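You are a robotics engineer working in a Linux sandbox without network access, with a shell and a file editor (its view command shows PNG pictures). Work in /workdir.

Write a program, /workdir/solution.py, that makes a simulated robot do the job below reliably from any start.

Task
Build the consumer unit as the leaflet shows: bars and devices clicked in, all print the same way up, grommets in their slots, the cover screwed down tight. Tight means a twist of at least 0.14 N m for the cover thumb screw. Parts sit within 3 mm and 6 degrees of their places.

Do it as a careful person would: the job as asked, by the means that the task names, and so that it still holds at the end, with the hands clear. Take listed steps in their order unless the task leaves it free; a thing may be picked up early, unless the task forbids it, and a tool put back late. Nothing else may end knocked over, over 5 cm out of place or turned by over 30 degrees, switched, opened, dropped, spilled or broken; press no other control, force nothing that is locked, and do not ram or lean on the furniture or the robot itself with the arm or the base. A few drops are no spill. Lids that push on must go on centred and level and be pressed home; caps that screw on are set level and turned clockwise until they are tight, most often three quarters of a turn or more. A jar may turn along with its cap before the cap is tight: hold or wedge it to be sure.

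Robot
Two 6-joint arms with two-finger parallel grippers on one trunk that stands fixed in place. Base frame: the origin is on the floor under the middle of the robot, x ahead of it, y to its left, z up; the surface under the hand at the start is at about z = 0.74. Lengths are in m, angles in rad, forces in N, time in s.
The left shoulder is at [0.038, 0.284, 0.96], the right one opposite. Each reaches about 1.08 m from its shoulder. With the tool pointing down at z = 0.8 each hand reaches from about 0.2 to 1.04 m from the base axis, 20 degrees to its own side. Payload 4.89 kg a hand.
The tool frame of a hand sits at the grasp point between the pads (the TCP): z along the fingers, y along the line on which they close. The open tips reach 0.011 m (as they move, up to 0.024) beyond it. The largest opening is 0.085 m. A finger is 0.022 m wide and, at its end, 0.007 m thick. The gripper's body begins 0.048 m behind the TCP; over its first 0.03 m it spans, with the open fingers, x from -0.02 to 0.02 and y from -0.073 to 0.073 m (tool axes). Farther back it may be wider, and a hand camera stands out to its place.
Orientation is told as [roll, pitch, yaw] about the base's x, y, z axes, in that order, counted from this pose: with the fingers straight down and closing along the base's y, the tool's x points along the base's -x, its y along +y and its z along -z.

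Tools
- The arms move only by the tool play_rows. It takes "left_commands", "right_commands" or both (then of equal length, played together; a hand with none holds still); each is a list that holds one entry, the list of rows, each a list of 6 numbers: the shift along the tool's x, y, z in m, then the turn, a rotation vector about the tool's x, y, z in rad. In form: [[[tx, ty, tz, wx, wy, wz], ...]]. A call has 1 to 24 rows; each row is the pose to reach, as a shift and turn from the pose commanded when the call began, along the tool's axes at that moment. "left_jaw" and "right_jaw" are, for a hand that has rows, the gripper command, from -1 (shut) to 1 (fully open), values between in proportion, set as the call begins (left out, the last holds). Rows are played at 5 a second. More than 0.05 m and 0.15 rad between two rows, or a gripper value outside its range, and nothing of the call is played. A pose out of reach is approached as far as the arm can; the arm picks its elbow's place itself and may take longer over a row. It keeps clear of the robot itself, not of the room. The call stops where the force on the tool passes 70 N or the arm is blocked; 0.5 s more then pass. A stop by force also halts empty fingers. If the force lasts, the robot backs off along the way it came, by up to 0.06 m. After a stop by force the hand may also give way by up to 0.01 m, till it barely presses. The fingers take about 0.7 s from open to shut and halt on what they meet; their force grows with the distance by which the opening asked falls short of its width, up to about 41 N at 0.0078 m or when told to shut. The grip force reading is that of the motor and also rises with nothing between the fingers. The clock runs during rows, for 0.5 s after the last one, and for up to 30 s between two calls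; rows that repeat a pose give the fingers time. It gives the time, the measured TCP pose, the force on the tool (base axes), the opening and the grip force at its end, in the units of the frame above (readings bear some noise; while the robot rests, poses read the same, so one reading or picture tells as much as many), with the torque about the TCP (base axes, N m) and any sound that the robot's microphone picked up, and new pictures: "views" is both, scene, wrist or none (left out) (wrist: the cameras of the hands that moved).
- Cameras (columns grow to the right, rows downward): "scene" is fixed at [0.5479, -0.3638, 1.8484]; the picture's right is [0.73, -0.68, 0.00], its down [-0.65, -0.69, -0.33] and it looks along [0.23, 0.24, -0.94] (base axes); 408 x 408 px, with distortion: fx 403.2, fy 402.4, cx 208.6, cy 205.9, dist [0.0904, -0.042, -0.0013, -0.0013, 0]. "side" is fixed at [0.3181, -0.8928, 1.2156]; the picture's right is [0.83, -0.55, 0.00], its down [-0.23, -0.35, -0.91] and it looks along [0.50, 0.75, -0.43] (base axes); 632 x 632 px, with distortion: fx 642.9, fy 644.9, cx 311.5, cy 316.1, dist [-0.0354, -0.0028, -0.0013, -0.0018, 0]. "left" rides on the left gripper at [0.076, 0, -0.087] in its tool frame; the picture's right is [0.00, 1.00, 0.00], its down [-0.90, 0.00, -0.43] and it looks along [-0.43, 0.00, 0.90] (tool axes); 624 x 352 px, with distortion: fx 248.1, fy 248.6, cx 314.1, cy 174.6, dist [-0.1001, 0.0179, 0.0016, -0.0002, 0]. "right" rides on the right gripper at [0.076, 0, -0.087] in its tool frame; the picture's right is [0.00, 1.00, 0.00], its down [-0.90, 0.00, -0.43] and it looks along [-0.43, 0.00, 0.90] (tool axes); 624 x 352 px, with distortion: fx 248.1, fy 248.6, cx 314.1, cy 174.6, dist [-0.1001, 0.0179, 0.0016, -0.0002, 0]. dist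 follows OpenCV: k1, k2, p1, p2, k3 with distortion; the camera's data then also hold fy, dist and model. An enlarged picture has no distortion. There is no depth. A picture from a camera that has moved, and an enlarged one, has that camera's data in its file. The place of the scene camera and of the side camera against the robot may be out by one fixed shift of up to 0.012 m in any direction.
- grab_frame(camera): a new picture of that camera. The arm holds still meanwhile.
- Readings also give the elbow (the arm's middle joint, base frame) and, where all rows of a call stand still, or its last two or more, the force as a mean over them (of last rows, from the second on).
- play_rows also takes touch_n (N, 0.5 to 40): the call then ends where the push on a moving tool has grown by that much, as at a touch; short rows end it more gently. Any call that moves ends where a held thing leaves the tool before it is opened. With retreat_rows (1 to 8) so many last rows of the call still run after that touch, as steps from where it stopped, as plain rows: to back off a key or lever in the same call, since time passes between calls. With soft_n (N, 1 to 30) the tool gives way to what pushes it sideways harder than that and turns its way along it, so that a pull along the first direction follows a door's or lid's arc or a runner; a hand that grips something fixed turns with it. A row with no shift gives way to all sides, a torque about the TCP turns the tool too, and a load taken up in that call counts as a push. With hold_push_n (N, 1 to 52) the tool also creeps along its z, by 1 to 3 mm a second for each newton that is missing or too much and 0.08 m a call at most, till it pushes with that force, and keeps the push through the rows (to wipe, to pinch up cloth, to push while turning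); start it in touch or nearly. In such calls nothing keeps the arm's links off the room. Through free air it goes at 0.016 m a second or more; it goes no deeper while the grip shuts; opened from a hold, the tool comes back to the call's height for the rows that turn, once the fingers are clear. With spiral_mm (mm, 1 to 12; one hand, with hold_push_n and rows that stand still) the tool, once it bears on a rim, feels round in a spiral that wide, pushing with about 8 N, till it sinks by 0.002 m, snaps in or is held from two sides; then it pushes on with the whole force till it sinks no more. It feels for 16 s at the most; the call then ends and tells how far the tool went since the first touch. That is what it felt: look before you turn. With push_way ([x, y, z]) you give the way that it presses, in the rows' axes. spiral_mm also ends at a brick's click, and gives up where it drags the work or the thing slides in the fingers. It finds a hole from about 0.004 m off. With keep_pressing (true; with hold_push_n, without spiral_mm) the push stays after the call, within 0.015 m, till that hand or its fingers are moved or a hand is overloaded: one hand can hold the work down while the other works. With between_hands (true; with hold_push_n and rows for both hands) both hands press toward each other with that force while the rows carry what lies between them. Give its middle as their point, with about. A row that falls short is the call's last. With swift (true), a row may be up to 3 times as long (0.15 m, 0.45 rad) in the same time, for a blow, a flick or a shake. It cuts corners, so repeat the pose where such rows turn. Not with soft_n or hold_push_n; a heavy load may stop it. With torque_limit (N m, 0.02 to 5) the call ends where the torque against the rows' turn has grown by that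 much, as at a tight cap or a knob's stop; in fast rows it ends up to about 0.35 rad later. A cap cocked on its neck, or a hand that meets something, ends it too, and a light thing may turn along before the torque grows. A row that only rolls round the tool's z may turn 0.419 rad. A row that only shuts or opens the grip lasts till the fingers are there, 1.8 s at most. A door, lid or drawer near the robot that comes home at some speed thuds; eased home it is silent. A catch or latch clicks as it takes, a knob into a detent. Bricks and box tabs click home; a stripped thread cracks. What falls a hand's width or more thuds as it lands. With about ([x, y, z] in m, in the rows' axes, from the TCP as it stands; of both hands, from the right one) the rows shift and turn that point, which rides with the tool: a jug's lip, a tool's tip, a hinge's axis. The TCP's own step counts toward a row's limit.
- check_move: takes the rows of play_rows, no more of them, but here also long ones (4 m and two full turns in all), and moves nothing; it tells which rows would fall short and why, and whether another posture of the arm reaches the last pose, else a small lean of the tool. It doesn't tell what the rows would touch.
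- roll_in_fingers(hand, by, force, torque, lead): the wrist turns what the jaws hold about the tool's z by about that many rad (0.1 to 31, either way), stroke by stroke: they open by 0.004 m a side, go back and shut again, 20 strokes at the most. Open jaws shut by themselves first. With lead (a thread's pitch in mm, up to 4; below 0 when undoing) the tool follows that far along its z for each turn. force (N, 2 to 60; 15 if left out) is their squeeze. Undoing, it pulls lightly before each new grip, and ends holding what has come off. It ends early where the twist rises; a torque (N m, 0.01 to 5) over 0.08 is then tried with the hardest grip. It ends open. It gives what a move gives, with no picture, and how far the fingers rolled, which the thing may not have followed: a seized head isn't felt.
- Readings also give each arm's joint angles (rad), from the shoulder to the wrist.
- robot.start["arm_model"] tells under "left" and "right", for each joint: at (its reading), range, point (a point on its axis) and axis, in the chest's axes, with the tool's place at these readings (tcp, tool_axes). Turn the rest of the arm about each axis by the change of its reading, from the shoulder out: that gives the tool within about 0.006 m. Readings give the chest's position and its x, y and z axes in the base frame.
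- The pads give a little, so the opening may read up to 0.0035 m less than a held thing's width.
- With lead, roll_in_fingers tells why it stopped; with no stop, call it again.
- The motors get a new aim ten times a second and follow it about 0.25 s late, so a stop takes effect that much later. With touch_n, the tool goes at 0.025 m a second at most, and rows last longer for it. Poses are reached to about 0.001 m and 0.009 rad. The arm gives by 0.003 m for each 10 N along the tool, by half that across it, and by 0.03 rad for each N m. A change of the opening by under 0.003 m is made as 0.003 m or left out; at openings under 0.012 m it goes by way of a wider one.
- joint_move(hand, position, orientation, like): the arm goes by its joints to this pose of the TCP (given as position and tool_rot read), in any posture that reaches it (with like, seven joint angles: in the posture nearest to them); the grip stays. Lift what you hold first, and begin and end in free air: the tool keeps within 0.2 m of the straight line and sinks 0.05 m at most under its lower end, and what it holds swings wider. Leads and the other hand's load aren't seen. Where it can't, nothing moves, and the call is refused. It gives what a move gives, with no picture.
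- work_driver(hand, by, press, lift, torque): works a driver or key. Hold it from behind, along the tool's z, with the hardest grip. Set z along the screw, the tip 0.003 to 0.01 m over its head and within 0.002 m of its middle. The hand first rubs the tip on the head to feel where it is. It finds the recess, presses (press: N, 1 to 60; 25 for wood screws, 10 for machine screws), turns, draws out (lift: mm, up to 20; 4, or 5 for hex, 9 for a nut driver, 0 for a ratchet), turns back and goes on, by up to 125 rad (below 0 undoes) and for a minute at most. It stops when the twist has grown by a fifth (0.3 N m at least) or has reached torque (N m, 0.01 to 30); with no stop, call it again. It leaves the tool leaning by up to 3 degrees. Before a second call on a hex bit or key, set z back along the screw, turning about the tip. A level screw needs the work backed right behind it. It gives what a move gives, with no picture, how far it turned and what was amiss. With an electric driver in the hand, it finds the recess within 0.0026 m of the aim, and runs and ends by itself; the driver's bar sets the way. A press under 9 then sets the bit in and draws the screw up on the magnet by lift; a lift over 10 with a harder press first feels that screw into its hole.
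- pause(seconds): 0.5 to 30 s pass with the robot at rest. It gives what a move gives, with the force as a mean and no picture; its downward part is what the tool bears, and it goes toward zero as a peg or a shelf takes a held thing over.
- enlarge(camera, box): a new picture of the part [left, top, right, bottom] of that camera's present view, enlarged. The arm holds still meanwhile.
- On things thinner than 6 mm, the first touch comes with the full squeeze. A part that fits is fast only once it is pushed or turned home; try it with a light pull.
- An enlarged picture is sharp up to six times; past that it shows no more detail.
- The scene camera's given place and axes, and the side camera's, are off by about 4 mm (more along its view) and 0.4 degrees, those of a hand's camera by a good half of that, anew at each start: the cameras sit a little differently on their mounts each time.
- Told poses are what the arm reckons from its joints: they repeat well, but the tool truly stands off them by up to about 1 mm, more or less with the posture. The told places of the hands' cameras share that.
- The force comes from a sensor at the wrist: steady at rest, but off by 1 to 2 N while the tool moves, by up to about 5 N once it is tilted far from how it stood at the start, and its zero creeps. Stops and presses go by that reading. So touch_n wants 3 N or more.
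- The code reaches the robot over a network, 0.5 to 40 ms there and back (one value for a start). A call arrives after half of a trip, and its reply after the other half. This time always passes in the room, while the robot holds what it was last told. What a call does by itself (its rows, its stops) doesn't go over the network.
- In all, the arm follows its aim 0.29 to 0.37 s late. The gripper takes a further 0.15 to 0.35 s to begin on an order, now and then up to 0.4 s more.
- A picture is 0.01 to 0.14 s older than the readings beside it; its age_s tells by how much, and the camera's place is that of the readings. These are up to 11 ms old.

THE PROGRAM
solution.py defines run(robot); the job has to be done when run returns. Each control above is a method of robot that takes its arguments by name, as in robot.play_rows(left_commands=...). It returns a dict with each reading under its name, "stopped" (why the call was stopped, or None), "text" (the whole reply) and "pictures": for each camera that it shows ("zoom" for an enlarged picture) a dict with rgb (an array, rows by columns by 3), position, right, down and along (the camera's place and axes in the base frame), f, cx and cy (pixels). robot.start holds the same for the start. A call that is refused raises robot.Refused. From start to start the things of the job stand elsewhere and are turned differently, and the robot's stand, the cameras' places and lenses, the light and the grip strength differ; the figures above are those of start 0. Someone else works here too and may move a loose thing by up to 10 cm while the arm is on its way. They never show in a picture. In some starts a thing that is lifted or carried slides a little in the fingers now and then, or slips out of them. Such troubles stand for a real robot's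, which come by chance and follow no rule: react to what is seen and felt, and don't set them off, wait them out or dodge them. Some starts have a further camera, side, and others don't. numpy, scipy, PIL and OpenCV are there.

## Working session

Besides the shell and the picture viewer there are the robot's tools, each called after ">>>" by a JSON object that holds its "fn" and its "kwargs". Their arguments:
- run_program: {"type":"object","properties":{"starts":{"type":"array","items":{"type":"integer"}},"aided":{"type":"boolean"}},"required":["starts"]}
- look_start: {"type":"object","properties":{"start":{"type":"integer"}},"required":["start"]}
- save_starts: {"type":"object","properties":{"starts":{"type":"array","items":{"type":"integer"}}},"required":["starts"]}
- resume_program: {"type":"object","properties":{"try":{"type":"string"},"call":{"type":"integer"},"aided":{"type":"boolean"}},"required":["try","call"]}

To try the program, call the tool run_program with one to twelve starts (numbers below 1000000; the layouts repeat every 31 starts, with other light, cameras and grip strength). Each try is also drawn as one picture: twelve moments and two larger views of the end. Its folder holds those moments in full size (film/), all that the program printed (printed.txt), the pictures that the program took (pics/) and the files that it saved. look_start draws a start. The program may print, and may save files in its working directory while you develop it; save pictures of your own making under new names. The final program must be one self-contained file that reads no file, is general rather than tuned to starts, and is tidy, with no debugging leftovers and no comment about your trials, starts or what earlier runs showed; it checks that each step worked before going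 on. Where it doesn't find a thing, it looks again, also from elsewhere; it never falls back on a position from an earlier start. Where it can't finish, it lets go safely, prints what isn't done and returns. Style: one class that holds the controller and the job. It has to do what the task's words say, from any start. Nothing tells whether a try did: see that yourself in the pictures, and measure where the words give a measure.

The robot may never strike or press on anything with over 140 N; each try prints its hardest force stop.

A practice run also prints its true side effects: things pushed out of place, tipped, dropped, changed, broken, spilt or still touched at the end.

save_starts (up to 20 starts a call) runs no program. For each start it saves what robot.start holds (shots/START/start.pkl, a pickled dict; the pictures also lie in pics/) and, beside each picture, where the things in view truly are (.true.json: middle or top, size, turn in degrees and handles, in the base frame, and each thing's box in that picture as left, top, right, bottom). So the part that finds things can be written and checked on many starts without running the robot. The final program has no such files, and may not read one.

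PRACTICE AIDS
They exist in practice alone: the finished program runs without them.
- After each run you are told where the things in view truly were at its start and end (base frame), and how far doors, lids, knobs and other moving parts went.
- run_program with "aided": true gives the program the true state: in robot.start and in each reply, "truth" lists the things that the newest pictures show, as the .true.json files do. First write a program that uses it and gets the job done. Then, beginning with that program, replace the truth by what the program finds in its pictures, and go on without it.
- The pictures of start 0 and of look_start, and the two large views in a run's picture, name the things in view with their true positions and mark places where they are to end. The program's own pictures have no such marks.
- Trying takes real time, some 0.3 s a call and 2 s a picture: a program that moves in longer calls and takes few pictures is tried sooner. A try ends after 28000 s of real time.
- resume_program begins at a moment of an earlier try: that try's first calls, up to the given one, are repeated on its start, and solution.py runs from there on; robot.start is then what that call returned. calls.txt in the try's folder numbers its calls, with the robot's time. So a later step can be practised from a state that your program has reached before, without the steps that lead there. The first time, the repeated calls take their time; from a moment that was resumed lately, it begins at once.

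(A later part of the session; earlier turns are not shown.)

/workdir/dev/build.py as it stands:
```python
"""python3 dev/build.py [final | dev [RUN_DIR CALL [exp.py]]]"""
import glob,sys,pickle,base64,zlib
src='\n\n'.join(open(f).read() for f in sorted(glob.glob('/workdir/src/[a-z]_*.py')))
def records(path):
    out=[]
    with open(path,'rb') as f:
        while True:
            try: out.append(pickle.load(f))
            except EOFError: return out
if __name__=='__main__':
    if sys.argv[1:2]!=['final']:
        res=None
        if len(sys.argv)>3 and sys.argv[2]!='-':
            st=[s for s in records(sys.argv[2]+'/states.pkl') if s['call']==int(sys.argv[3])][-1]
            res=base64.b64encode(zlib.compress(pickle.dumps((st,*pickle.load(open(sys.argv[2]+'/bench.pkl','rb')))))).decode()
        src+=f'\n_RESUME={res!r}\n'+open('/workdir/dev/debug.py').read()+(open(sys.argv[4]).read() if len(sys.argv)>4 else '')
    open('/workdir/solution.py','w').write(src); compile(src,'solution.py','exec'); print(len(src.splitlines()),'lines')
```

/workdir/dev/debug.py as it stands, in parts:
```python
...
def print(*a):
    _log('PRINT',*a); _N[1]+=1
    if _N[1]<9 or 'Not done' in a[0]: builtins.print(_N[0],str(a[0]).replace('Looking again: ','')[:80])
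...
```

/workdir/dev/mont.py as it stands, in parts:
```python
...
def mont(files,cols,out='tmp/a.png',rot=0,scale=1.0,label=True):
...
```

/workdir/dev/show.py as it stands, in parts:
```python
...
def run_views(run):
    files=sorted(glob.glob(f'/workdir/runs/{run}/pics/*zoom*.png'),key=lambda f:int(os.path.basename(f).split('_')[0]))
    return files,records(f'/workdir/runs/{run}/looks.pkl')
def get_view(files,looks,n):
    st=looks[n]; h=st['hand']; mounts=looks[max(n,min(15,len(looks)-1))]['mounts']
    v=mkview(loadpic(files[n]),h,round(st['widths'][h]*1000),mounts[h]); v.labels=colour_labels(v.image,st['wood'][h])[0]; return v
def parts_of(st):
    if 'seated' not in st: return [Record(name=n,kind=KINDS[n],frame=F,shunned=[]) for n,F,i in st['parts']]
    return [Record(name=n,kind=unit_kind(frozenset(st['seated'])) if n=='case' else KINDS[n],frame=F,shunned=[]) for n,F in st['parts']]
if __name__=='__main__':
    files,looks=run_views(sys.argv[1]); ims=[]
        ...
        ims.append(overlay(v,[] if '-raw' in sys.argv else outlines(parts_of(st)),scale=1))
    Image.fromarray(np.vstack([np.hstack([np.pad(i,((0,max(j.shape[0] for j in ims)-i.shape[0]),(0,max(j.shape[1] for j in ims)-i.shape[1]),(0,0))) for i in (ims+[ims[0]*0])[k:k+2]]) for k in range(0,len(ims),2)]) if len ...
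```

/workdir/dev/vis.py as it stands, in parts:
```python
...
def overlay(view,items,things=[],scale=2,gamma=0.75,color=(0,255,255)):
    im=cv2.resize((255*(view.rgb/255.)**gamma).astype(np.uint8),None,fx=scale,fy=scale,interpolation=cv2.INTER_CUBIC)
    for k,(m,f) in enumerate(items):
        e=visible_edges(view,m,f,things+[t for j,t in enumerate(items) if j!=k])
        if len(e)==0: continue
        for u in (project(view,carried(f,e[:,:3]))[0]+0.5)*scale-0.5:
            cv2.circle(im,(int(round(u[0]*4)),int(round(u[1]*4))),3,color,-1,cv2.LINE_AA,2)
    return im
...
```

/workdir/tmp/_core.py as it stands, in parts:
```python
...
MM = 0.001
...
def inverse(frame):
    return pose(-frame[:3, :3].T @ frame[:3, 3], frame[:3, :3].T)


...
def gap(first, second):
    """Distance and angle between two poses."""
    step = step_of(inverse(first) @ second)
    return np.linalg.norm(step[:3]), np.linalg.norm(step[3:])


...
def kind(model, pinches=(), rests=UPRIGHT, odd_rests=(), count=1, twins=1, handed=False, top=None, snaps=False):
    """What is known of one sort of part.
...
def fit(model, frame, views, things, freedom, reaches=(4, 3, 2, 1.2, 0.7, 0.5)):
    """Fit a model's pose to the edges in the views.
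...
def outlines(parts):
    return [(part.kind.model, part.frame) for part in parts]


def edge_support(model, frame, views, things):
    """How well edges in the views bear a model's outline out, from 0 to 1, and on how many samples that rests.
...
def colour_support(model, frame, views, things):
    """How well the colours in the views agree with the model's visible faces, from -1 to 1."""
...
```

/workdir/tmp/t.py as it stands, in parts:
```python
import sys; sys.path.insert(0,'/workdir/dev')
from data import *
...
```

>>> {"fn": "run_program", "kwargs": {"starts": [1,2,3,4,5,6,7,8,9,10,13,14], "aided": true}}

```text
start 1: the program ran to its end; ended at 1458 s after 673 calls; force stops 0; side effects: none; picture: runs/017_start1/film.png
truly, at the start (base frame, m): consumer unit case middle [0.85, 0.03, 0.767], turned -90.0 degrees; cable entry grommet middle [0.761, 0.217, 0.754], turned -100.0 degrees; cable entry grommet middle [0.733, 0.398, 0.754], turned -148.0 degrees; cable entry grommet middle [0.62, 0.344, 0.754], turned 51.0 degrees; consumer unit cover middle [0.914, 0.376, 0.751], turned -84.0 degrees; main isolator middle [1.014, -0.298, 0.758], turned 94.0 degrees; residual current device middle [0.639, -0.04, 0.758], turned 2.0 degrees; red plug-on breaker middle [0.923, -0.194, 0.777], turned -106.0 degrees; yellow plug-on breaker middle [0.721, -0.381, 0.777], turned -109.0 degrees; blue plug-on breaker middle [0.904, -0.141, 0.777], turned -95.0 degrees; blue plug-on breaker middle [0.789, -0.298, 0.777], turned -93.0 degrees; green plug-on breaker middle [0.913, -0.29, 0.777], turned -105.0 degrees; green plug-on breaker middle [0.8, -0.151, 0.777], turned -79.0 degrees; grey way blank middle [0.826, -0.453, 0.749], turned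 73.0 degrees; grey way blank middle [0.646, -0.293, 0.749], turned -77.0 degrees; blue neutral bar middle [0.798, -0.21, 0.747], turned -166.0 degrees
truly, at the end (base frame, m): consumer unit case middle [0.823, 0.023, 0.767], turned -90.0 degrees; cable entry grommet middle [0.734, -0.037, 0.78], turned 90.0 degrees; cable entry grommet middle [0.734, 0.023, 0.78], turned 90.0 degrees; cable entry grommet middle [0.735, 0.083, 0.78], turned -90.0 degrees; consumer unit cover middle [0.823, 0.022, 0.797], turned -90.0 degrees; main isolator middle [0.822, 0.113, 0.783], turned -89.0 degrees; residual current device middle [0.823, 0.077, 0.783], turned -90.0 degrees; red plug-on breaker middle [0.823, 0.05, 0.783], turned -90.0 degrees; yellow plug-on breaker middle [0.823, 0.032, 0.783], turned -90.0 degrees; blue plug-on breaker middle [0.823, -0.004, 0.783], turned -90.0 degrees; blue plug-on breaker middle [0.823, 0.014, 0.783], turned -90.0 degrees; green plug-on breaker middle [0.823, -0.04, 0.783], turned -90.0 degrees; green plug-on breaker middle [0.823, -0.022, 0.783], turned -90.0 degrees; grey way blank middle [0.823, -0.076, 0.779], turned -89.0 degrees; grey way blank middle [0.823, -0.058, 0.779], turned -90.0 degrees; blue neutral bar middle [0.885, 0.073, 0.775], turned 90.0 degrees
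572 the screw does not go into its seat.
seated 18 troubles 1 real 1982

start 2: the program ran to its end; ended at 2427 s after 1391 calls; force stops 0; side effects: none; picture: runs/017_start2/film.png
truly, at the start (base frame, m): consumer unit case middle [0.889, 0.117, 0.767], turned -92.0 degrees; cable entry grommet middle [0.713, 0.47, 0.754], turned -71.0 degrees; cable entry grommet middle [0.703, 0.102, 0.754], turned 68.0 degrees; cable entry grommet middle [0.73, 0.561, 0.754], turned -116.0 degrees; consumer unit cover middle [0.919, 0.465, 0.751], turned -75.0 degrees; main isolator middle [1.076, -0.333, 0.758], turned 13.0 degrees; residual current device middle [0.709, -0.003, 0.758], turned -160.0 degrees; red plug-on breaker middle [0.92, -0.112, 0.777], turned -81.0 degrees; yellow plug-on breaker middle [0.832, -0.276, 0.777], turned -102.0 degrees; blue plug-on breaker middle [0.852, -0.045, 0.777], turned -91.0 degrees; blue plug-on breaker middle [0.824, -0.195, 0.777], turned -90.0 degrees; green plug-on breaker middle [0.924, -0.224, 0.777], turned -97.0 degrees; green plug-on breaker middle [0.82, -0.135, 0.777], turned -90.0 degrees; grey way blank middle [0.71, -0.131, 0.749], turned 30.0 degrees; grey way blank middle [1.019, -0.229, 0.749], turned -32.0 degrees; blue neutral bar middle [0.731, -0.232, 0.747], turned -72.0 degrees
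truly, at the end (base frame, m): consumer unit case middle [0.89, 0.117, 0.767], turned -92.0 degrees; cable entry grommet middle [0.802, 0.121, 0.78], turned 88.0 degrees; cable entry grommet middle [0.799, 0.06, 0.78], turned 88.0 degrees; cable entry grommet middle [0.804, 0.181, 0.78], turned 88.0 degrees; consumer unit cover middle [0.919, 0.465, 0.751], turned -75.0 degrees; main isolator middle [0.893, 0.207, 0.783], turned -92.0 degrees; residual current device middle [0.892, 0.171, 0.783], turned -92.0 degrees; red plug-on breaker middle [0.891, 0.144, 0.783], turned -92.0 degrees; yellow plug-on breaker middle [0.89, 0.126, 0.783], turned -92.0 degrees; blue plug-on breaker middle [0.89, 0.108, 0.783], turned -92.0 degrees; blue plug-on breaker middle [0.889, 0.09, 0.783], turned -92.0 degrees; green plug-on breaker middle [0.888, 0.054, 0.783], turned -92.0 degrees; green plug-on breaker middle [0.889, 0.072, 0.783], turned -92.0 degrees; grey way blank middle [0.887, 0.036, 0.779], turned -92.0 degrees; grey way blank middle [0.887, 0.018, 0.779], turned -92.0 degrees; blue neutral bar middle [0.954, 0.165, 0.775], turned 88.0 degrees
143 the grommet slipped in the fingers.
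448 the green breaker slipped in the fingers.
593 the fingers did not get hold of the screw.
633 the fingers did not get hold of the screw.
675 the fingers did not get hold of the screw.
718 the fingers did not get hold of the screw.
760 the fingers did not get hold of the screw.
801 the fingers did not get hold of the screw.
1386 Not done: the cover and all that follows it.
seated 15 troubles 23 real 2738

start 3: the program ran to its end; ended at 2802 s after 1528 calls; force stops 0; side effects: none; picture: runs/017_start3/film.png
truly, at the start (base frame, m): consumer unit case middle [0.853, 0.14, 0.767], turned -93.0 degrees; cable entry grommet middle [0.694, 0.399, 0.754], turned 58.0 degrees; cable entry grommet middle [0.724, 0.25, 0.754], turned -14.0 degrees; cable entry grommet middle [0.632, 0.142, 0.754], turned 38.0 degrees; consumer unit cover middle [0.879, 0.456, 0.751], turned 10.0 degrees; main isolator middle [0.96, -0.325, 0.758], turned -7.0 degrees; residual current device middle [0.799, -0.352, 0.758], turned 152.0 degrees; red plug-on breaker middle [0.99, -0.159, 0.777], turned -110.0 degrees; yellow plug-on breaker middle [0.652, -0.208, 0.777], turned -74.0 degrees; blue plug-on breaker middle [0.798, -0.058, 0.777], turned -81.0 degrees; blue plug-on breaker middle [0.779, -0.233, 0.777], turned -99.0 degrees; green plug-on breaker middle [0.793, -0.179, 0.777], turned -83.0 degrees; green plug-on breaker middle [0.772, -0.127, 0.777], turned -87.0 degrees; grey way blank middle [0.94, -0.068, 0.773], turned -115.0 degrees; grey way blank middle [0.667, 0.006, 0.749], turned -167.0 degrees; blue neutral bar middle [0.624, -0.086, 0.747], turned 88.0 degrees
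truly, at the end (base frame, m): consumer unit case middle [0.856, 0.162, 0.767], turned -94.0 degrees; cable entry grommet middle [0.771, 0.228, 0.78], turned -94.0 degrees; cable entry grommet middle [0.763, 0.109, 0.78], turned -94.0 degrees; cable entry grommet middle [0.768, 0.169, 0.78], turned -94.0 degrees; consumer unit cover middle [0.879, 0.456, 0.751], turned 10.0 degrees; main isolator middle [0.862, 0.252, 0.783], turned -94.0 degrees; residual current device middle [0.86, 0.216, 0.783], turned -94.0 degrees; red plug-on breaker middle [0.858, 0.189, 0.783], turned -94.0 degrees; yellow plug-on breaker middle [0.856, 0.171, 0.783], turned -94.0 degrees; blue plug-on breaker middle [0.855, 0.153, 0.783], turned -94.0 degrees; blue plug-on breaker middle [0.854, 0.136, 0.783], turned -94.0 degrees; green plug-on breaker middle [0.851, 0.1, 0.783], turned -94.0 degrees; green plug-on breaker middle [0.852, 0.118, 0.783], turned -94.0 degrees; grey way blank middle [0.814, 0.009, 0.772], turned -94.0 degrees; grey way blank middle [0.85, 0.082, 0.779], turned -94.0 degrees; blue neutral bar middle [0.921, 0.208, 0.775], turned -94.0 degrees
278 the yellow breaker slipped in the fingers.
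343 the blue breaker slipped in the fingers.
491 the case is not where it was.
555 the case is not where it was.
618 the case is not where it was.
621 the blank slipped in the fingers.
676 the case is not where it was.
751 the blank is not found.
solution.py:869: RuntimeWarning: divide by zero encountered in divide
  x, y = x / z, y / z
solution.py:870: RuntimeWarning: invalid value encountered in cast
  cells = ((y * view.focal + view.centre[1] + 1) / 2).astype(int).clip(0, height - 1) * width \
solution.py:871: RuntimeWarning: invalid value encountered in cast
  + ((x * view.focal + view.centre[0] + 1) / 2).astype(int).clip(0, width - 1)
1523 Not done: the blank and all that follows it.
seated 14 troubles 28 real 3409

start 4: the program ran to its end; ended at 1551 s after 686 calls; force stops 0; side effects: none; picture: runs/017_start4/film.png
truly, at the start (base frame, m): consumer unit case middle [0.856, -0.014, 0.767], turned 95.0 degrees; cable entry grommet middle [0.635, 0.317, 0.754], turned 80.0 degrees; cable entry grommet middle [0.67, 0.009, 0.754], turned 150.0 degrees; cable entry grommet middle [0.718, -0.029, 0.754], turned -84.0 degrees; consumer unit cover middle [0.782, 0.348, 0.751], turned -88.0 degrees; main isolator middle [0.7, -0.476, 0.758], turned -137.0 degrees; residual current device middle [0.965, -0.492, 0.758], turned 172.0 degrees; red plug-on breaker middle [0.778, -0.239, 0.777], turned -83.0 degrees; yellow plug-on breaker middle [0.866, -0.308, 0.777], turned -100.0 degrees; blue plug-on breaker middle [0.931, -0.21, 0.777], turned -83.0 degrees; blue plug-on breaker middle [0.75, -0.374, 0.777], turned -105.0 degrees; green plug-on breaker middle [0.886, -0.369, 0.777], turned -72.0 degrees; green plug-on breaker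 middle [0.769, -0.318, 0.777], turned -91.0 degrees; grey way blank middle [0.648, -0.104, 0.749], turned 9.0 degrees; grey way blank middle [0.671, -0.237, 0.749], turned -115.0 degrees; blue neutral bar middle [0.592, -0.204, 0.747], turned -89.0 degrees
truly, at the end (base frame, m): consumer unit case middle [0.829, -0.023, 0.767], turned 95.0 degrees; cable entry grommet middle [0.923, -0.074, 0.78], turned 95.0 degrees; cable entry grommet middle [0.917, -0.014, 0.78], turned -85.0 degrees; cable entry grommet middle [0.912, 0.045, 0.78], turned -85.0 degrees; consumer unit cover middle [0.829, -0.023, 0.797], turned 95.0 degrees; main isolator middle [0.837, -0.112, 0.783], turned 95.0 degrees; residual current device middle [0.834, -0.076, 0.783], turned 95.0 degrees; red plug-on breaker middle [0.831, -0.05, 0.783], turned 96.0 degrees; yellow plug-on breaker middle [0.83, -0.032, 0.783], turned 95.0 degrees; blue plug-on breaker middle [0.826, 0.004, 0.783], turned 96.0 degrees; blue plug-on breaker middle [0.828, -0.014, 0.783], turned 95.0 degrees; green plug-on breaker middle [0.823, 0.04, 0.783], turned 95.0 degrees; green plug-on breaker middle [0.825, 0.022, 0.783], turned 95.0 degrees; grey way blank middle [0.821, 0.058, 0.779], turned 95.0 degrees; grey way blank middle [0.819, 0.076, 0.779], turned 95.0 degrees; blue neutral bar middle [0.772, -0.078, 0.775], turned -84.0 degrees
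450 the blank slipped in the fingers.
seated 18 troubles 1 real 2064

start 5: the program ran to its end; ended at 1754 s after 816 calls; force stops 0; side effects: none; picture: runs/017_start5/film.png
truly, at the start (base frame, m): consumer unit case middle [0.855, 0.092, 0.767], turned -84.0 degrees; cable entry grommet middle [0.644, 0.516, 0.754], turned 178.0 degrees; cable entry grommet middle [0.701, 0.096, 0.754], turned -102.0 degrees; cable entry grommet middle [0.738, 0.273, 0.754], turned -40.0 degrees; consumer unit cover middle [0.87, 0.484, 0.751], turned 95.0 degrees; main isolator middle [0.993, -0.3, 0.758], turned -96.0 degrees; residual current device middle [0.734, -0.006, 0.758], turned 3.0 degrees; red plug-on breaker middle [0.885, -0.207, 0.777], turned -75.0 degrees; yellow plug-on breaker middle [0.829, -0.317, 0.777], turned -122.0 degrees; blue plug-on breaker middle [0.852, -0.098, 0.777], turned -73.0 degrees; blue plug-on breaker middle [0.766, -0.238, 0.777], turned -70.0 degrees; green plug-on breaker middle [0.878, -0.253, 0.777], turned -93.0 degrees; green plug-on breaker middle [0.767, -0.177, 0.777], turned -97.0 degrees; grey way blank middle [0.974, -0.165, 0.749], turned 84.0 degrees; grey way blank middle [0.624, -0.255, 0.749], turned -156.0 degrees; blue neutral bar middle [0.687, -0.115, 0.747], turned 41.0 degrees
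truly, at the end (base frame, m): consumer unit case middle [0.807, 0.027, 0.767], turned -84.0 degrees; cable entry grommet middle [0.713, 0.078, 0.78], turned 96.0 degrees; cable entry grommet middle [0.725, -0.041, 0.78], turned -84.0 degrees; cable entry grommet middle [0.719, 0.018, 0.78], turned -85.0 degrees; consumer unit cover middle [0.808, 0.026, 0.797], turned -84.0 degrees; main isolator middle [0.798, 0.116, 0.783], turned -84.0 degrees; residual current device middle [0.802, 0.08, 0.783], turned -84.0 degrees; red plug-on breaker middle [0.804, 0.053, 0.783], turned -84.0 degrees; yellow plug-on breaker middle [0.806, 0.035, 0.783], turned -84.0 degrees; blue plug-on breaker middle [0.808, 0.018, 0.783], turned -85.0 degrees; blue plug-on breaker middle [0.81, 0.0, 0.783], turned -84.0 degrees; green plug-on breaker middle [0.813, -0.036, 0.783], turned -84.0 degrees; green plug-on breaker middle [0.811, -0.018, 0.783], turned -84.0 degrees; grey way blank middle [0.817, -0.072, 0.779], turned -84.0 degrees; grey way blank middle [0.815, -0.054, 0.779], turned -84.0 degrees; blue neutral bar middle [0.864, 0.082, 0.775], turned -84.0 degrees
74 the blue bar is not where it was.
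599 the screw does not go into its seat.
727 the screw does not go into its seat.
seated 18 troubles 3 real 2360

start 6: the program ran to its end; ended at 1501 s after 646 calls; force stops 0; side effects: none; picture: runs/017_start6/film.png
truly, at the start (base frame, m): consumer unit case middle [0.903, 0.141, 0.767], turned -96.0 degrees; cable entry grommet middle [0.722, 0.555, 0.754], turned -168.0 degrees; cable entry grommet middle [0.773, 0.332, 0.754], turned 39.0 degrees; cable entry grommet middle [0.717, 0.43, 0.754], turned -137.0 degrees; consumer unit cover middle [0.905, 0.444, 0.751], turned -91.0 degrees; main isolator middle [0.728, -0.383, 0.758], turned 24.0 degrees; residual current device middle [0.834, -0.048, 0.777], turned -78.0 degrees; red plug-on breaker middle [1.008, -0.141, 0.777], turned -59.0 degrees; yellow plug-on breaker middle [0.793, -0.275, 0.777], turned -87.0 degrees; blue plug-on breaker middle [0.961, -0.07, 0.777], turned -108.0 degrees; blue plug-on breaker middle [0.819, -0.21, 0.777], turned -66.0 degrees; green plug-on breaker middle [1.048, -0.216, 0.777], turned -67.0 degrees; green plug-on breaker middle [0.813, -0.126, 0.777], turned -63.0 degrees; grey way blank middle [0.696, 0.155, 0.749], turned 90.0 degrees; grey way blank middle [0.697, -0.126, 0.749], turned 95.0 degrees; blue neutral bar middle [0.678, -0.267, 0.747], turned -43.0 degrees
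truly, at the end (base frame, m): consumer unit case middle [0.825, 0.054, 0.767], turned -96.0 degrees; cable entry grommet middle [0.737, 0.063, 0.78], turned 84.0 degrees; cable entry grommet middle [0.731, 0.003, 0.78], turned -96.0 degrees; cable entry grommet middle [0.743, 0.122, 0.78], turned 85.0 degrees; consumer unit cover middle [0.825, 0.054, 0.797], turned -96.0 degrees; main isolator middle [0.834, 0.144, 0.783], turned -96.0 degrees; residual current device middle [0.83, 0.108, 0.783], turned -96.0 degrees; red plug-on breaker middle [0.828, 0.081, 0.783], turned -96.0 degrees; yellow plug-on breaker middle [0.826, 0.063, 0.783], turned -96.0 degrees; blue plug-on breaker middle [0.822, 0.027, 0.783], turned -95.0 degrees; blue plug-on breaker middle [0.824, 0.045, 0.783], turned -96.0 degrees; green plug-on breaker middle [0.819, -0.009, 0.783], turned -96.0 degrees; green plug-on breaker middle [0.82, 0.009, 0.783], turned -96.0 degrees; grey way blank middle [0.815, -0.044, 0.779], turned -96.0 degrees; grey way blank middle [0.817, -0.026, 0.779], turned -96.0 degrees; blue neutral bar middle [0.892, 0.098, 0.775], turned 84.0 degrees
seated 18 troubles 0 real 1989

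start 7: the program ran to its end; ended at 2212 s after 1271 calls; force stops 0; side effects: none; picture: runs/017_start7/film.png
truly, at the start (base frame, m): consumer unit case middle [0.861, -0.006, 0.767], turned -87.0 degrees; cable entry grommet middle [0.658, 0.192, 0.754], turned -138.0 degrees; cable entry grommet middle [0.637, -0.178, 0.754], turned 45.0 degrees; cable entry grommet middle [0.671, 0.262, 0.754], turned 110.0 degrees; consumer unit cover middle [0.865, 0.325, 0.751], turned -96.0 degrees; main isolator middle [0.998, -0.483, 0.758], turned -120.0 degrees; residual current device middle [0.611, -0.286, 0.758], turned 24.0 degrees; red plug-on breaker middle [0.872, -0.279, 0.777], turned -85.0 degrees; yellow plug-on breaker middle [0.838, -0.451, 0.777], turned -111.0 degrees; blue plug-on breaker middle [0.932, -0.191, 0.777], turned -110.0 degrees; blue plug-on breaker middle [0.745, -0.345, 0.777], turned -73.0 degrees; green plug-on breaker middle [0.852, -0.354, 0.777], turned -79.0 degrees; green plug-on breaker middle [0.766, -0.291, 0.777], turned -89.0 degrees; grey way blank middle [0.664, -0.509, 0.749], turned 31.0 degrees; grey way blank middle [0.726, -0.204, 0.749], turned 85.0 degrees; blue neutral bar middle [0.623, 0.082, 0.747], turned -68.0 degrees
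truly, at the end (base frame, m): consumer unit case middle [0.862, -0.005, 0.767], turned -87.0 degrees; cable entry grommet middle [0.777, -0.069, 0.78], turned 92.0 degrees; cable entry grommet middle [0.774, -0.009, 0.78], turned -87.0 degrees; cable entry grommet middle [0.771, 0.051, 0.78], turned 92.0 degrees; consumer unit cover middle [0.865, 0.325, 0.751], turned -96.0 degrees; main isolator middle [0.858, 0.084, 0.783], turned -87.0 degrees; residual current device middle [0.86, 0.048, 0.783], turned -87.0 degrees; red plug-on breaker middle [0.861, 0.022, 0.783], turned -88.0 degrees; yellow plug-on breaker middle [0.862, 0.004, 0.783], turned -87.0 degrees; blue plug-on breaker middle [0.864, -0.032, 0.783], turned -88.0 degrees; blue plug-on breaker middle [0.863, -0.014, 0.783], turned -87.0 degrees; green plug-on breaker middle [0.865, -0.068, 0.783], turned -87.0 degrees; green plug-on breaker middle [0.864, -0.05, 0.783], turned -87.0 degrees; grey way blank middle [0.866, -0.086, 0.779], turned -87.0 degrees; grey way blank middle [0.867, -0.104, 0.779], turned -87.0 degrees; blue neutral bar middle [0.922, 0.047, 0.775], turned 92.0 degrees
458 the fingers did not get hold of the screw.
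500 the fingers did not get hold of the screw.
541 the fingers did not get hold of the screw.
582 the fingers did not get hold of the screw.
624 the fingers did not get hold of the screw.
666 the fingers did not get hold of the screw.
709 the fingers did not get hold of the screw.
751 the fingers did not get hold of the screw.
1265 Not done: the cover and all that follows it.
seated 15 troubles 21 real 2459

start 8: the program ran to its end; ended at 1891 s after 866 calls; force stops 0; side effects: none; picture: runs/017_start8/film.png
truly, at the start (base frame, m): consumer unit case middle [0.85, 0.08, 0.767], turned -90.0 degrees; cable entry grommet middle [0.747, 0.28, 0.754], turned 173.0 degrees; cable entry grommet middle [0.637, 0.526, 0.754], turned 125.0 degrees; cable entry grommet middle [0.659, 0.312, 0.754], turned 154.0 degrees; consumer unit cover middle [0.839, 0.476, 0.751], turned -90.0 degrees; main isolator middle [1.068, -0.334, 0.758], turned -88.0 degrees; residual current device middle [0.664, 0.041, 0.758], turned -141.0 degrees; red plug-on breaker middle [0.883, -0.208, 0.777], turned -99.0 degrees; yellow plug-on breaker middle [0.793, -0.308, 0.777], turned -77.0 degrees; blue plug-on breaker middle [0.872, -0.093, 0.777], turned -96.0 degrees; blue plug-on breaker middle [0.697, -0.245, 0.777], turned -66.0 degrees; green plug-on breaker middle [0.975, -0.135, 0.777], turned -80.0 degrees; green plug-on breaker middle [0.736, -0.142, 0.777], turned -107.0 degrees; grey way blank middle [0.867, -0.159, 0.749], turned 89.0 degrees; grey way blank middle [0.632, -0.152, 0.749], turned 2.0 degrees; blue neutral bar middle [0.688, -0.072, 0.747], turned 28.0 degrees
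truly, at the end (base frame, m): consumer unit case middle [0.801, 0.071, 0.767], turned -90.0 degrees; cable entry grommet middle [0.712, 0.011, 0.78], turned 90.0 degrees; cable entry grommet middle [0.713, 0.132, 0.78], turned 90.0 degrees; cable entry grommet middle [0.713, 0.072, 0.78], turned -90.0 degrees; consumer unit cover middle [0.802, 0.071, 0.797], turned -90.0 degrees; main isolator middle [0.801, 0.161, 0.783], turned -90.0 degrees; residual current device middle [0.801, 0.125, 0.783], turned -90.0 degrees; red plug-on breaker middle [0.801, 0.098, 0.783], turned -90.0 degrees; yellow plug-on breaker middle [0.801, 0.08, 0.783], turned -90.0 degrees; blue plug-on breaker middle [0.801, 0.044, 0.783], turned -90.0 degrees; blue plug-on breaker middle [0.801, 0.062, 0.783], turned -90.0 degrees; green plug-on breaker middle [0.801, 0.008, 0.783], turned -90.0 degrees; green plug-on breaker middle [0.801, 0.026, 0.783], turned -90.0 degrees; grey way blank middle [0.801, -0.01, 0.779], turned -89.0 degrees; grey way blank middle [0.801, -0.028, 0.779], turned -90.0 degrees; blue neutral bar middle [0.863, 0.121, 0.775], turned 90.0 degrees
37 the blue bar is not where it was.
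179 the grommet slipped in the fingers.
377 the red breaker slipped in the fingers.
635 the blank does not go into its seat.
seated 18 troubles 4 real 2484

start 9: the program ran to its end; ended at 1441 s after 630 calls; force stops 0; side effects: none; picture: runs/017_start9/film.png
truly, at the start (base frame, m): consumer unit case middle [0.847, -0.025, 0.767], turned -81.0 degrees; cable entry grommet middle [0.687, 0.302, 0.754], turned -25.0 degrees; cable entry grommet middle [0.637, 0.415, 0.754], turned 5.0 degrees; cable entry grommet middle [0.612, 0.026, 0.754], turned -51.0 degrees; consumer unit cover middle [0.898, 0.341, 0.751], turned 89.0 degrees; main isolator middle [1.013, -0.38, 0.758], turned -72.0 degrees; residual current device middle [0.664, -0.372, 0.758], turned -12.0 degrees; red plug-on breaker middle [0.888, -0.364, 0.777], turned -95.0 degrees; yellow plug-on breaker middle [0.768, -0.437, 0.777], turned -109.0 degrees; blue plug-on breaker middle [0.847, -0.219, 0.777], turned -69.0 degrees; blue plug-on breaker middle [0.773, -0.37, 0.777], turned -86.0 degrees; green plug-on breaker middle [0.867, -0.438, 0.777], turned -72.0 degrees; green plug-on breaker middle [0.773, -0.323, 0.777], turned -95.0 degrees; grey way blank middle [0.885, -0.279, 0.773], turned -90.0 degrees; grey way blank middle [0.952, -0.555, 0.749], turned 153.0 degrees; blue neutral bar middle [0.625, -0.111, 0.747], turned 155.0 degrees
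truly, at the end (base frame, m): consumer unit case middle [0.819, -0.024, 0.767], turned -81.0 degrees; cable entry grommet middle [0.741, -0.097, 0.78], turned -81.0 degrees; cable entry grommet middle [0.722, 0.022, 0.78], turned -81.0 degrees; cable entry grommet middle [0.731, -0.038, 0.78], turned -81.0 degrees; consumer unit cover middle [0.82, -0.025, 0.797], turned -81.0 degrees; main isolator middle [0.805, 0.065, 0.783], turned -81.0 degrees; residual current device middle [0.811, 0.029, 0.783], turned -81.0 degrees; red plug-on breaker middle [0.815, 0.002, 0.783], turned -81.0 degrees; yellow plug-on breaker middle [0.818, -0.015, 0.783], turned -81.0 degrees; blue plug-on breaker middle [0.823, -0.051, 0.783], turned -81.0 degrees; blue plug-on breaker middle [0.821, -0.033, 0.783], turned -81.0 degrees; green plug-on breaker middle [0.829, -0.087, 0.783], turned -81.0 degrees; green plug-on breaker middle [0.826, -0.069, 0.783], turned -81.0 degrees; grey way blank middle [0.832, -0.104, 0.779], turned -81.0 degrees; grey way blank middle [0.834, -0.122, 0.779], turned -81.0 degrees; blue neutral bar middle [0.873, 0.035, 0.775], turned 99.0 degrees
81 the green bar is not where it was.
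seated 18 troubles 1 real 1850

start 10: the program ran to its end; ended at 1637 s after 746 calls; force stops 0; side effects: none; picture: runs/017_start10/film.png
truly, at the start (base frame, m): consumer unit case middle [0.861, -0.013, 0.767], turned -94.0 degrees; cable entry grommet middle [0.628, 0.163, 0.754], turned 108.0 degrees; cable entry grommet middle [0.733, 0.161, 0.754], turned 143.0 degrees; cable entry grommet middle [0.739, -0.009, 0.754], turned -91.0 degrees; consumer unit cover middle [0.845, 0.332, 0.751], turned -89.0 degrees; main isolator middle [0.705, -0.521, 0.758], turned 31.0 degrees; residual current device middle [0.663, -0.402, 0.758], turned -72.0 degrees; red plug-on breaker middle [0.868, -0.307, 0.777], turned -101.0 degrees; yellow plug-on breaker middle [0.828, -0.412, 0.777], turned -79.0 degrees; blue plug-on breaker middle [0.934, -0.19, 0.777], turned -102.0 degrees; blue plug-on breaker middle [0.768, -0.346, 0.777], turned -87.0 degrees; green plug-on breaker middle [0.935, -0.377, 0.777], turned -90.0 degrees; green plug-on breaker middle [0.714, -0.27, 0.777], turned -85.0 degrees; grey way blank middle [0.672, -0.173, 0.749], turned -166.0 degrees; grey way blank middle [0.881, -0.526, 0.749], turned 160.0 degrees; blue neutral bar middle [0.7, -0.07, 0.747], turned 144.0 degrees
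truly, at the end (base frame, m): consumer unit case middle [0.844, -0.013, 0.767], turned -93.0 degrees; cable entry grommet middle [0.76, 0.052, 0.78], turned -93.0 degrees; cable entry grommet middle [0.756, -0.009, 0.78], turned 87.0 degrees; cable entry grommet middle [0.753, -0.069, 0.78], turned 87.0 degrees; consumer unit cover middle [0.844, -0.013, 0.797], turned -93.0 degrees; main isolator middle [0.849, 0.076, 0.783], turned -93.0 degrees; residual current device middle [0.847, 0.041, 0.783], turned -93.0 degrees; red plug-on breaker middle [0.846, 0.014, 0.783], turned -93.0 degrees; yellow plug-on breaker middle [0.844, -0.004, 0.783], turned -93.0 degrees; blue plug-on breaker middle [0.842, -0.04, 0.783], turned -93.0 degrees; blue plug-on breaker middle [0.843, -0.022, 0.783], turned -93.0 degrees; green plug-on breaker middle [0.84, -0.076, 0.783], turned -93.0 degrees; green plug-on breaker middle [0.841, -0.058, 0.783], turned -93.0 degrees; grey way blank middle [0.839, -0.094, 0.779], turned -93.0 degrees; grey way blank middle [0.838, -0.112, 0.779], turned -93.0 degrees; blue neutral bar middle [0.909, 0.033, 0.775], turned 87.0 degrees
103 the green bar slipped in the fingers.
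142 the green bar is not where it was.
367 the red breaker slipped in the fingers.
seated 18 troubles 3 real 2149

start 13: the program ran to its end; ended at 1419 s after 854 calls; force stops 0; side effects: none; picture: runs/017_start13/film.png
truly, at the start (base frame, m): consumer unit case middle [0.855, 0.029, 0.767], turned 83.0 degrees; cable entry grommet middle [0.696, 0.448, 0.754], turned 74.0 degrees; cable entry grommet middle [0.633, 0.22, 0.754], turned 161.0 degrees; cable entry grommet middle [0.703, 0.01, 0.754], turned -163.0 degrees; consumer unit cover middle [0.856, 0.358, 0.751], turned -93.0 degrees; main isolator middle [0.677, -0.417, 0.758], turned -13.0 degrees; residual current device middle [1.012, -0.338, 0.758], turned 5.0 degrees; red plug-on breaker middle [0.935, -0.247, 0.777], turned -78.0 degrees; yellow plug-on breaker middle [0.873, -0.341, 0.777], turned -92.0 degrees; blue plug-on breaker middle [0.763, -0.17, 0.777], turned -99.0 degrees; blue plug-on breaker middle [0.689, -0.312, 0.777], turned -55.0 degrees; green plug-on breaker middle [0.82, -0.293, 0.777], turned -100.0 degrees; green plug-on breaker middle [0.659, -0.224, 0.777], turned -55.0 degrees; grey way blank middle [0.807, -0.421, 0.749], turned -153.0 degrees; grey way blank middle [0.98, -0.497, 0.749], turned 110.0 degrees; blue neutral bar middle [0.693, -0.115, 0.747], turned 6.0 degrees
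truly, at the end (base frame, m): consumer unit case middle [0.855, 0.029, 0.767], turned 83.0 degrees; cable entry grommet middle [0.943, 0.018, 0.78], turned -98.0 degrees; cable entry grommet middle [0.936, -0.042, 0.78], turned -97.0 degrees; cable entry grommet middle [0.949, 0.078, 0.78], turned -97.0 degrees; consumer unit cover middle [0.856, 0.358, 0.751], turned -93.0 degrees; main isolator middle [0.677, -0.417, 0.758], turned -13.0 degrees; residual current device middle [1.012, -0.338, 0.758], turned 5.0 degrees; red plug-on breaker middle [0.935, -0.247, 0.777], turned -78.0 degrees; yellow plug-on breaker middle [0.873, -0.341, 0.777], turned -92.0 degrees; blue plug-on breaker middle [0.763, -0.17, 0.777], turned -99.0 degrees; blue plug-on breaker middle [0.689, -0.312, 0.777], turned -55.0 degrees; green plug-on breaker middle [0.82, -0.293, 0.777], turned -100.0 degrees; green plug-on breaker middle [0.659, -0.224, 0.777], turned -55.0 degrees; grey way blank middle [0.807, -0.421, 0.749], turned -153.0 degrees; grey way blank middle [0.98, -0.497, 0.749], turned 110.0 degrees; blue neutral bar middle [0.787, -0.013, 0.775], turned 83.0 degrees
229 the grommet is not seen in its seat.
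269 there is no way to take the grommet.
300 there is no way to take the grommet.
332 there is no way to take the grommet.
364 there is no way to take the grommet.
396 there is no way to take the grommet.
429 there is no way to take the grommet.
461 there is no way to take the grommet.
850 Not done: the grommet and all that follows it.
seated 4 troubles 21 real 1530

start 14: the program ran to its end; ended at 1851 s after 860 calls; force stops 0; side effects: none; picture: runs/017_start14/film.png
truly, at the start (base frame, m): consumer unit case middle [0.85, 0.08, 0.767], turned -90.0 degrees; cable entry grommet middle [0.631, 0.261, 0.754], turned -67.0 degrees; cable entry grommet middle [0.632, 0.191, 0.754], turned -145.0 degrees; cable entry grommet middle [0.695, 0.31, 0.754], turned 166.0 degrees; consumer unit cover middle [0.925, 0.399, 0.751], turned 159.0 degrees; main isolator middle [0.94, -0.357, 0.758], turned -34.0 degrees; residual current device middle [0.679, 0.044, 0.758], turned -152.0 degrees; red plug-on breaker middle [0.923, -0.205, 0.777], turned -83.0 degrees; yellow plug-on breaker middle [0.756, -0.304, 0.777], turned -98.0 degrees; blue plug-on breaker middle [0.819, -0.126, 0.777], turned -78.0 degrees; blue plug-on breaker middle [0.78, -0.254, 0.777], turned -89.0 degrees; green plug-on breaker middle [0.947, -0.265, 0.777], turned -83.0 degrees; green plug-on breaker middle [0.79, -0.209, 0.777], turned -106.0 degrees; grey way blank middle [0.809, -0.441, 0.749], turned -60.0 degrees; grey way blank middle [0.681, -0.207, 0.749], turned -17.0 degrees; blue neutral bar middle [0.7, -0.062, 0.747], turned 114.0 degrees
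truly, at the end (base frame, m): consumer unit case middle [0.811, 0.033, 0.767], turned -96.0 degrees; cable entry grommet middle [0.73, 0.102, 0.78], turned 84.0 degrees; cable entry grommet middle [0.723, 0.043, 0.78], turned 84.0 degrees; cable entry grommet middle [0.717, -0.017, 0.78], turned 84.0 degrees; consumer unit cover middle [0.812, 0.033, 0.797], turned -96.0 degrees; main isolator middle [0.82, 0.123, 0.783], turned -96.0 degrees; residual current device middle [0.817, 0.087, 0.783], turned -96.0 degrees; red plug-on breaker middle [0.814, 0.06, 0.783], turned -96.0 degrees; yellow plug-on breaker middle [0.812, 0.042, 0.783], turned -96.0 degrees; blue plug-on breaker middle [0.81, 0.024, 0.783], turned -96.0 degrees; blue plug-on breaker middle [0.808, 0.006, 0.783], turned -96.0 degrees; green plug-on breaker middle [0.805, -0.029, 0.783], turned -96.0 degrees; green plug-on breaker middle [0.807, -0.011, 0.783], turned -96.0 degrees; grey way blank middle [0.803, -0.047, 0.779], turned -96.0 degrees; grey way blank middle [0.801, -0.065, 0.779], turned -96.0 degrees; blue neutral bar middle [0.878, 0.077, 0.775], turned -96.0 degrees
333 the blue breaker slipped in the fingers.
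578 the screw slipped in the fingers.
686 the screw slipped in the fingers.
739 the case is not where it was.
seated 18 troubles 4 real 2439
```

```bash
cd /workdir; grep -n -B5 -m2 "did not get hold" runs/017_start2/log.txt | cut -c1-170; grep -B3 -m1 "did not get hold" runs/017_start7/log.txt | cut -c1-170;  grep -E "^ *(59[0-3]) " runs/017_start2/calls.txt | cut -c1-200; echo; grep -B12 -A6 -m1 "not seen in its seat" runs/017_start13/log.txt | cut -c1-170
```

```text
279- 584   1093  misfit [0.0 0.1 0.2][0.0 0.3 0.2] snapped True
280- 584   1093 == draw_case_near 15 cover real 1274
281- 584   1093 move screw left w 26 tilt 0 > 0 cost 13.6  from [754.7 122.1 750.0] tip [6.0 5.0 -1.0]
282- 587   1103  confirm #146 screw 0.79 
283- 590   1108  confirm #147 screw 0.76 
284: 593   1112 PRINT Looking again: the fingers did not get hold of the screw.
285- 625   1156 survey #148 32 s; missing [] case ['[891.1 117.0 740.0][0.0 -0.0 -92.0]']
286- 625   1156 == draw_case_near 15 cover real 1322
287- 625   1156 move screw right w 26 tilt 0 > 0 cost 14.1  from [752.8 121.9 750.0] tip [0.0 5.0 -1.0]
288- 627   1160  confirm #162 screw 0.79 
289- 630   1166  confirm #163 screw 0.81 
290: 633   1170 PRINT Looking again: the fingers did not get hold of the screw.
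 450    837 move screw right w 26 tilt 30 > 0 cost 14.0  from [738.9 -16.5 750.0] tip [6.0 5.0 -1.0]
 452    842  confirm #100 screw 0.79 
 455    847  confirm #101 screw 0.75 
 458    852 PRINT Looking again: the fingers did not get hold of the screw.
590 1107.6 s enlarge
591 1108.8 s play_rows
592 1110.9 s play_rows
593 1112.2 s play_rows

 209    412  case #48 0.88 228 [0.2 -0.3 -0.5][-0.0 -0.0 -0.0]
 209    412  misfit [-0.2 0.1 -0.1][-0.3 -1.1 -0.3] snapped False
 209    412 ==  4 grommet real 621
 209    412 move grommet left w 32 tilt -15 > -15 cost 11.4 final from [702.5 10.3 740.0] tip [0.0 -2.0 18.1]
 212    421  confirm #49 grommet 0.78 
 215    426  confirm #50 grommet 0.69 
 218    431  grasp True w 0.032 F [-0.5, 0.5, 1.0]
 221    436  held #51 0.83 [-0.1 0.1 -0.9][0.6 0.0 -0.0]
 221    436  case #51 0.87 312 [0.0 -0.6 0.1][-0.0 0.0 -0.1]
 224    440  held #52 0.84 [-0.3 0.5 0.0][0.5 0.1 -0.0]
 224    440  case #52 0.91 226 [0.3 -0.5 -0.2][-0.0 -0.0 0.0]
 229    450  case #53 0.89 196 [-0.2 0.3 -0.3][0.0 0.0 -0.0]
 229    450 PRINT Looking again: the grommet is not seen in its seat.
 260    492  confirm #54 grommet 0.49 [2.8 -3.2 -0.0][0.0 0.0 0.6]
 269    512   search grommet 0.03 0.72 [948.7 76.8 765.8][-1.0 -1.5 -97.3] 4 s
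 269    512  hunt #68..72 grommet last [947.5 75.1 790.1] True 19 s ['[948.7 76.8 765.8][-1.0 -1.5 -97.3]']
 269    512 survey #54 59 s; missing [] case ['[854.5 29.2 740.0][0.0 0.0 83.0]']
 269    512 ==  4 grommet real 723
 269    512 PRINT Looking again: there is no way to take the grommet.
```

```bash
cd /workdir; awk '$1>=470 && $1<=760' runs/017_start3/log.txt | cut -c1-165 | grep -v "confirm.* 0\.[678]" | head -60
```

```text
 475    874  grasp True w 0.0448 F [1.1, 0.7, 1.7]
 478    877  held #122 0.82 [-0.4 -0.1 -0.8][-0.1 -0.7 -0.0]
 478    877  case #122 0.8 469 [0.0 0.2 -0.2][0.1 0.0 -0.1]
 481    883  held #123 0.79 [-5.6 0.1 -0.9][-0.0 9.7 0.1]
 481    883  case #123 0.82 397 [0.2 -0.5 -0.1][0.2 0.1 0.0]
 483    886  feel calls 2 off [0.7 -4.2 -0.9] F [1.0, -3.3, -2.4]
 485    888  feel calls 2 off [0.6 -5.4 12.6] F [1.0, -2.9, -1.7]
 487    889  held #124 0.77 [-0.2 -0.2 1.0][0.0 1.4 0.1]
 487    889  case #124 0.77 369 [-3.2 0.1 -0.1][0.2 0.1 -0.3]
 489    892  feel calls 1 off [0.5 -0.1 15.9] F [0.5, -1.2, -0.9]
 491    893  held #125 0.78 [0.4 0.1 0.3][-0.0 -0.4 0.0]
 491    893  case #125 0.37 372 [-0.8 -0.3 -0.2][0.1 0.0 -0.0]
 491    893 PRINT Looking again: the case is not where it was.
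 491    893 recover blank w 0.0448 at [850.7 62.4 791.2]
 495    899  held #126 0.75 [3.3 0.1 -0.0][0.0 -5.1 0.1]
 533    956 survey #127 38 s; missing [] case ['[855.2 150.5 740.0][0.0 0.0 -93.4]']
 533    956 ==  13 blank real 1161
 533    956 move blank right w 45 tilt 15 > 15 cost 3.6 final from [712.9 -295.7 740.0] tip [-6.7 0.0 48.3]
 542    979  grasp True w 0.0448 F [0.6, 1.3, -0.1]
 545    984  held #143 0.83 [-0.2 -0.1 -0.1][-0.1 -0.7 0.1]
 545    984  case #143 0.78 467 [0.5 0.7 -0.1][0.1 0.1 -0.1]
 548    990  held #144 0.72 [-5.5 0.2 -1.1][-0.0 9.7 -0.0]
 548    990  case #144 0.81 400 [0.3 -0.5 -0.2][0.2 0.1 0.0]
 551    993  feel calls 3 off [0.2 -4.1 -1.1] F [1.0, -0.7, -0.8]
 553    996  feel calls 2 off [0.4 -4.2 9.8] F [0.6, -3.7, -1.1]
 555    997  held #145 0.77 [-0.1 0.1 1.0][-0.0 0.7 -0.0]
 555    997  case #145 0.36 374 [-1.4 -0.2 -0.2][0.1 0.1 -0.1]
 555    997 PRINT Looking again: the case is not where it was.
 555    997 recover blank w 0.0448 at [850.3 66.8 790.9]
 559   1003  held #146 0.76 [3.1 0.1 0.4][-0.0 -3.8 -0.0]
 563   1011  feel calls 2 off [-0.4 0.2 1.5] F [1.0, 1.9, 2.0]
 597   1061  confirm #147 case 0.49 [-4.3 -0.1 -0.0][-0.0 0.0 -0.1]
 597   1061 survey #147 42 s; missing [] case ['[855.7 156.4 740.0][0.0 0.0 -93.6]']
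 597   1061 ==  13 blank real 1265
 597   1061 move blank right w 45 tilt 15 > 15 cost 3.6 final from [713.5 -296.2 740.0] tip [-6.7 0.0 48.3]
 606   1090  grasp True w 0.0448 F [0.8, 1.2, -0.6]
 609   1095  held #163 0.83 [-0.6 -0.0 0.2][-0.1 -0.7 0.2]
 609   1095  case #163 0.79 466 [1.1 0.6 -0.2][0.2 0.0 -0.1]
 612   1101  held #164 0.71 [-5.5 -0.1 -1.0][0.1 9.7 -0.0]
 612   1101  case #164 0.79 401 [0.2 -0.3 -0.1][0.2 0.1 -0.0]
 614   1103  feel calls 2 off [0.4 -2.4 -0.3] F [1.0, -0.2, -1.3]
 616   1106  feel calls 2 off [0.5 -3.4 9.4] F [0.3, -3.3, -2.1]
 618   1107  held #165 0.75 [0.5 0.1 1.1][-0.0 -0.4 -0.0]
 618   1107  case #165 0.4 376 [-0.5 -0.0 -0.1][0.2 0.1 -0.4]
 618   1107 PRINT Looking again: the case is not where it was.
 618   1107 recover blank w 0.0448 at [850.5 73.8 790.8]
 621   1112   ! play_rows thud stopped in row 5 (right hand): the held thing left the tool; the commanded pose is now the measured one
 621   1112 PRINT Looking again: the blank slipped in the fingers.
 621   1112 recover blank w 0.0 at [783.9 -100.9 870.0]
 654   1159  confirm #166 blank -0.34 
 654   1159  confirm #166 case 0.42 [-2.9 -0.1 -0.0][0.0 0.0 -0.4]
 662   1174   search blank 0.03 0.37 [812.8 -2.8 739.0][-11.0 -8.2 -93.5] 3 s
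 662   1174   search blank 0.06 0.41 [812.8 -2.7 740.7][-10.7 -7.7 -93.5] 4 s
 662   1174   search blank 0.04 0.4 [812.8 -2.8 740.4][-7.7 10.5 85.8] 4 s
 662   1174  hunt #180..184 blank last [783.9 -100.9 870.0] False 24 s ['[635.9 -0.7 748.7][-120.2 -14.0 -120.2]']
 662   1174 survey #166 67 s; missing ['blank'] case ['[856.3 163.2 740.0][0.0 -0.0 -94.1]']
 662   1174 ==  13 blank real 1377
 662   1174 move blank right w 45 tilt 30 > -60 cost 9.2 final from [635.9 -0.7 748.7] tip [-0.8 0.0 58.0]
 664   1191  confirm #184 blank 0.94 
 667   1196  confirm #185 blank 0.9 
```

```bash
cd /workdir; cat > dev/t_held.py <<'EOF'
import sys; sys.path.insert(0,'/workdir/dev')
from show import *
def held_case(run,n):
    files,looks=run_views(run); st=looks[n]; v=get_view(files,looks,n); P=parts_of(st); name,hand,grip,w=st['held']; T=st['tools'][hand]
    p=min([p for p in P if p.name==name],key=lambda p:gap(p.frame,T@inverse(grip))[0]); return v,p,outlines([q for q in P if q is not p]),T,grip,looks
if __name__=='__main__':
    n=int(sys.argv[2]); v,p,th,T,grip,looks=held_case(sys.argv[1],n); m=p.kind.model
    F2=T@inverse(looks[n+1]['held'][2]); F1=fit(m,p.frame,[v],th,(T[:3,:3],np.array([2*MM,0.7*MM,2*MM,.01,.05,.01])))
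    for F in (F1,F2): print(colour_support(m,F,[v],th),edge_support(m,F,[v],th))
    print([t for t in looks[n]['truth'] if 'blank' in t['name']])
    mont([overlay(v,[],scale=1),overlay(v,[(m,F1)],th,scale=1),overlay(v,[(m,F2)],th,scale=1)],3,out='/workdir/tmp/v.png')
EOF
python3 dev/t_held.py 017_start3 123 | cut -c1-400
```

```text
0.48864920066789197 (np.float64(0.6427070767324676), np.float64(60.0))
0.8441017796663954 (np.float64(0.7661362772061022), np.float64(62.0))
[{'name': 'grey way blank', 'centre': [0.851, 0.059, 0.792], 'size': [0.018, 0.08, 0.066], 'yaw': -93.0, 'tilt': 1, 'foot_top_z': [0.758, 0.825]}, {'name': 'grey way blank', 'centre': [0.667, 0.006, 0.749], 'size': [0.018, 0.08, 0.066], 'yaw': -167.0, 'tilt': 90, 'foot_top_z': [0.74, 0.758]}]
```

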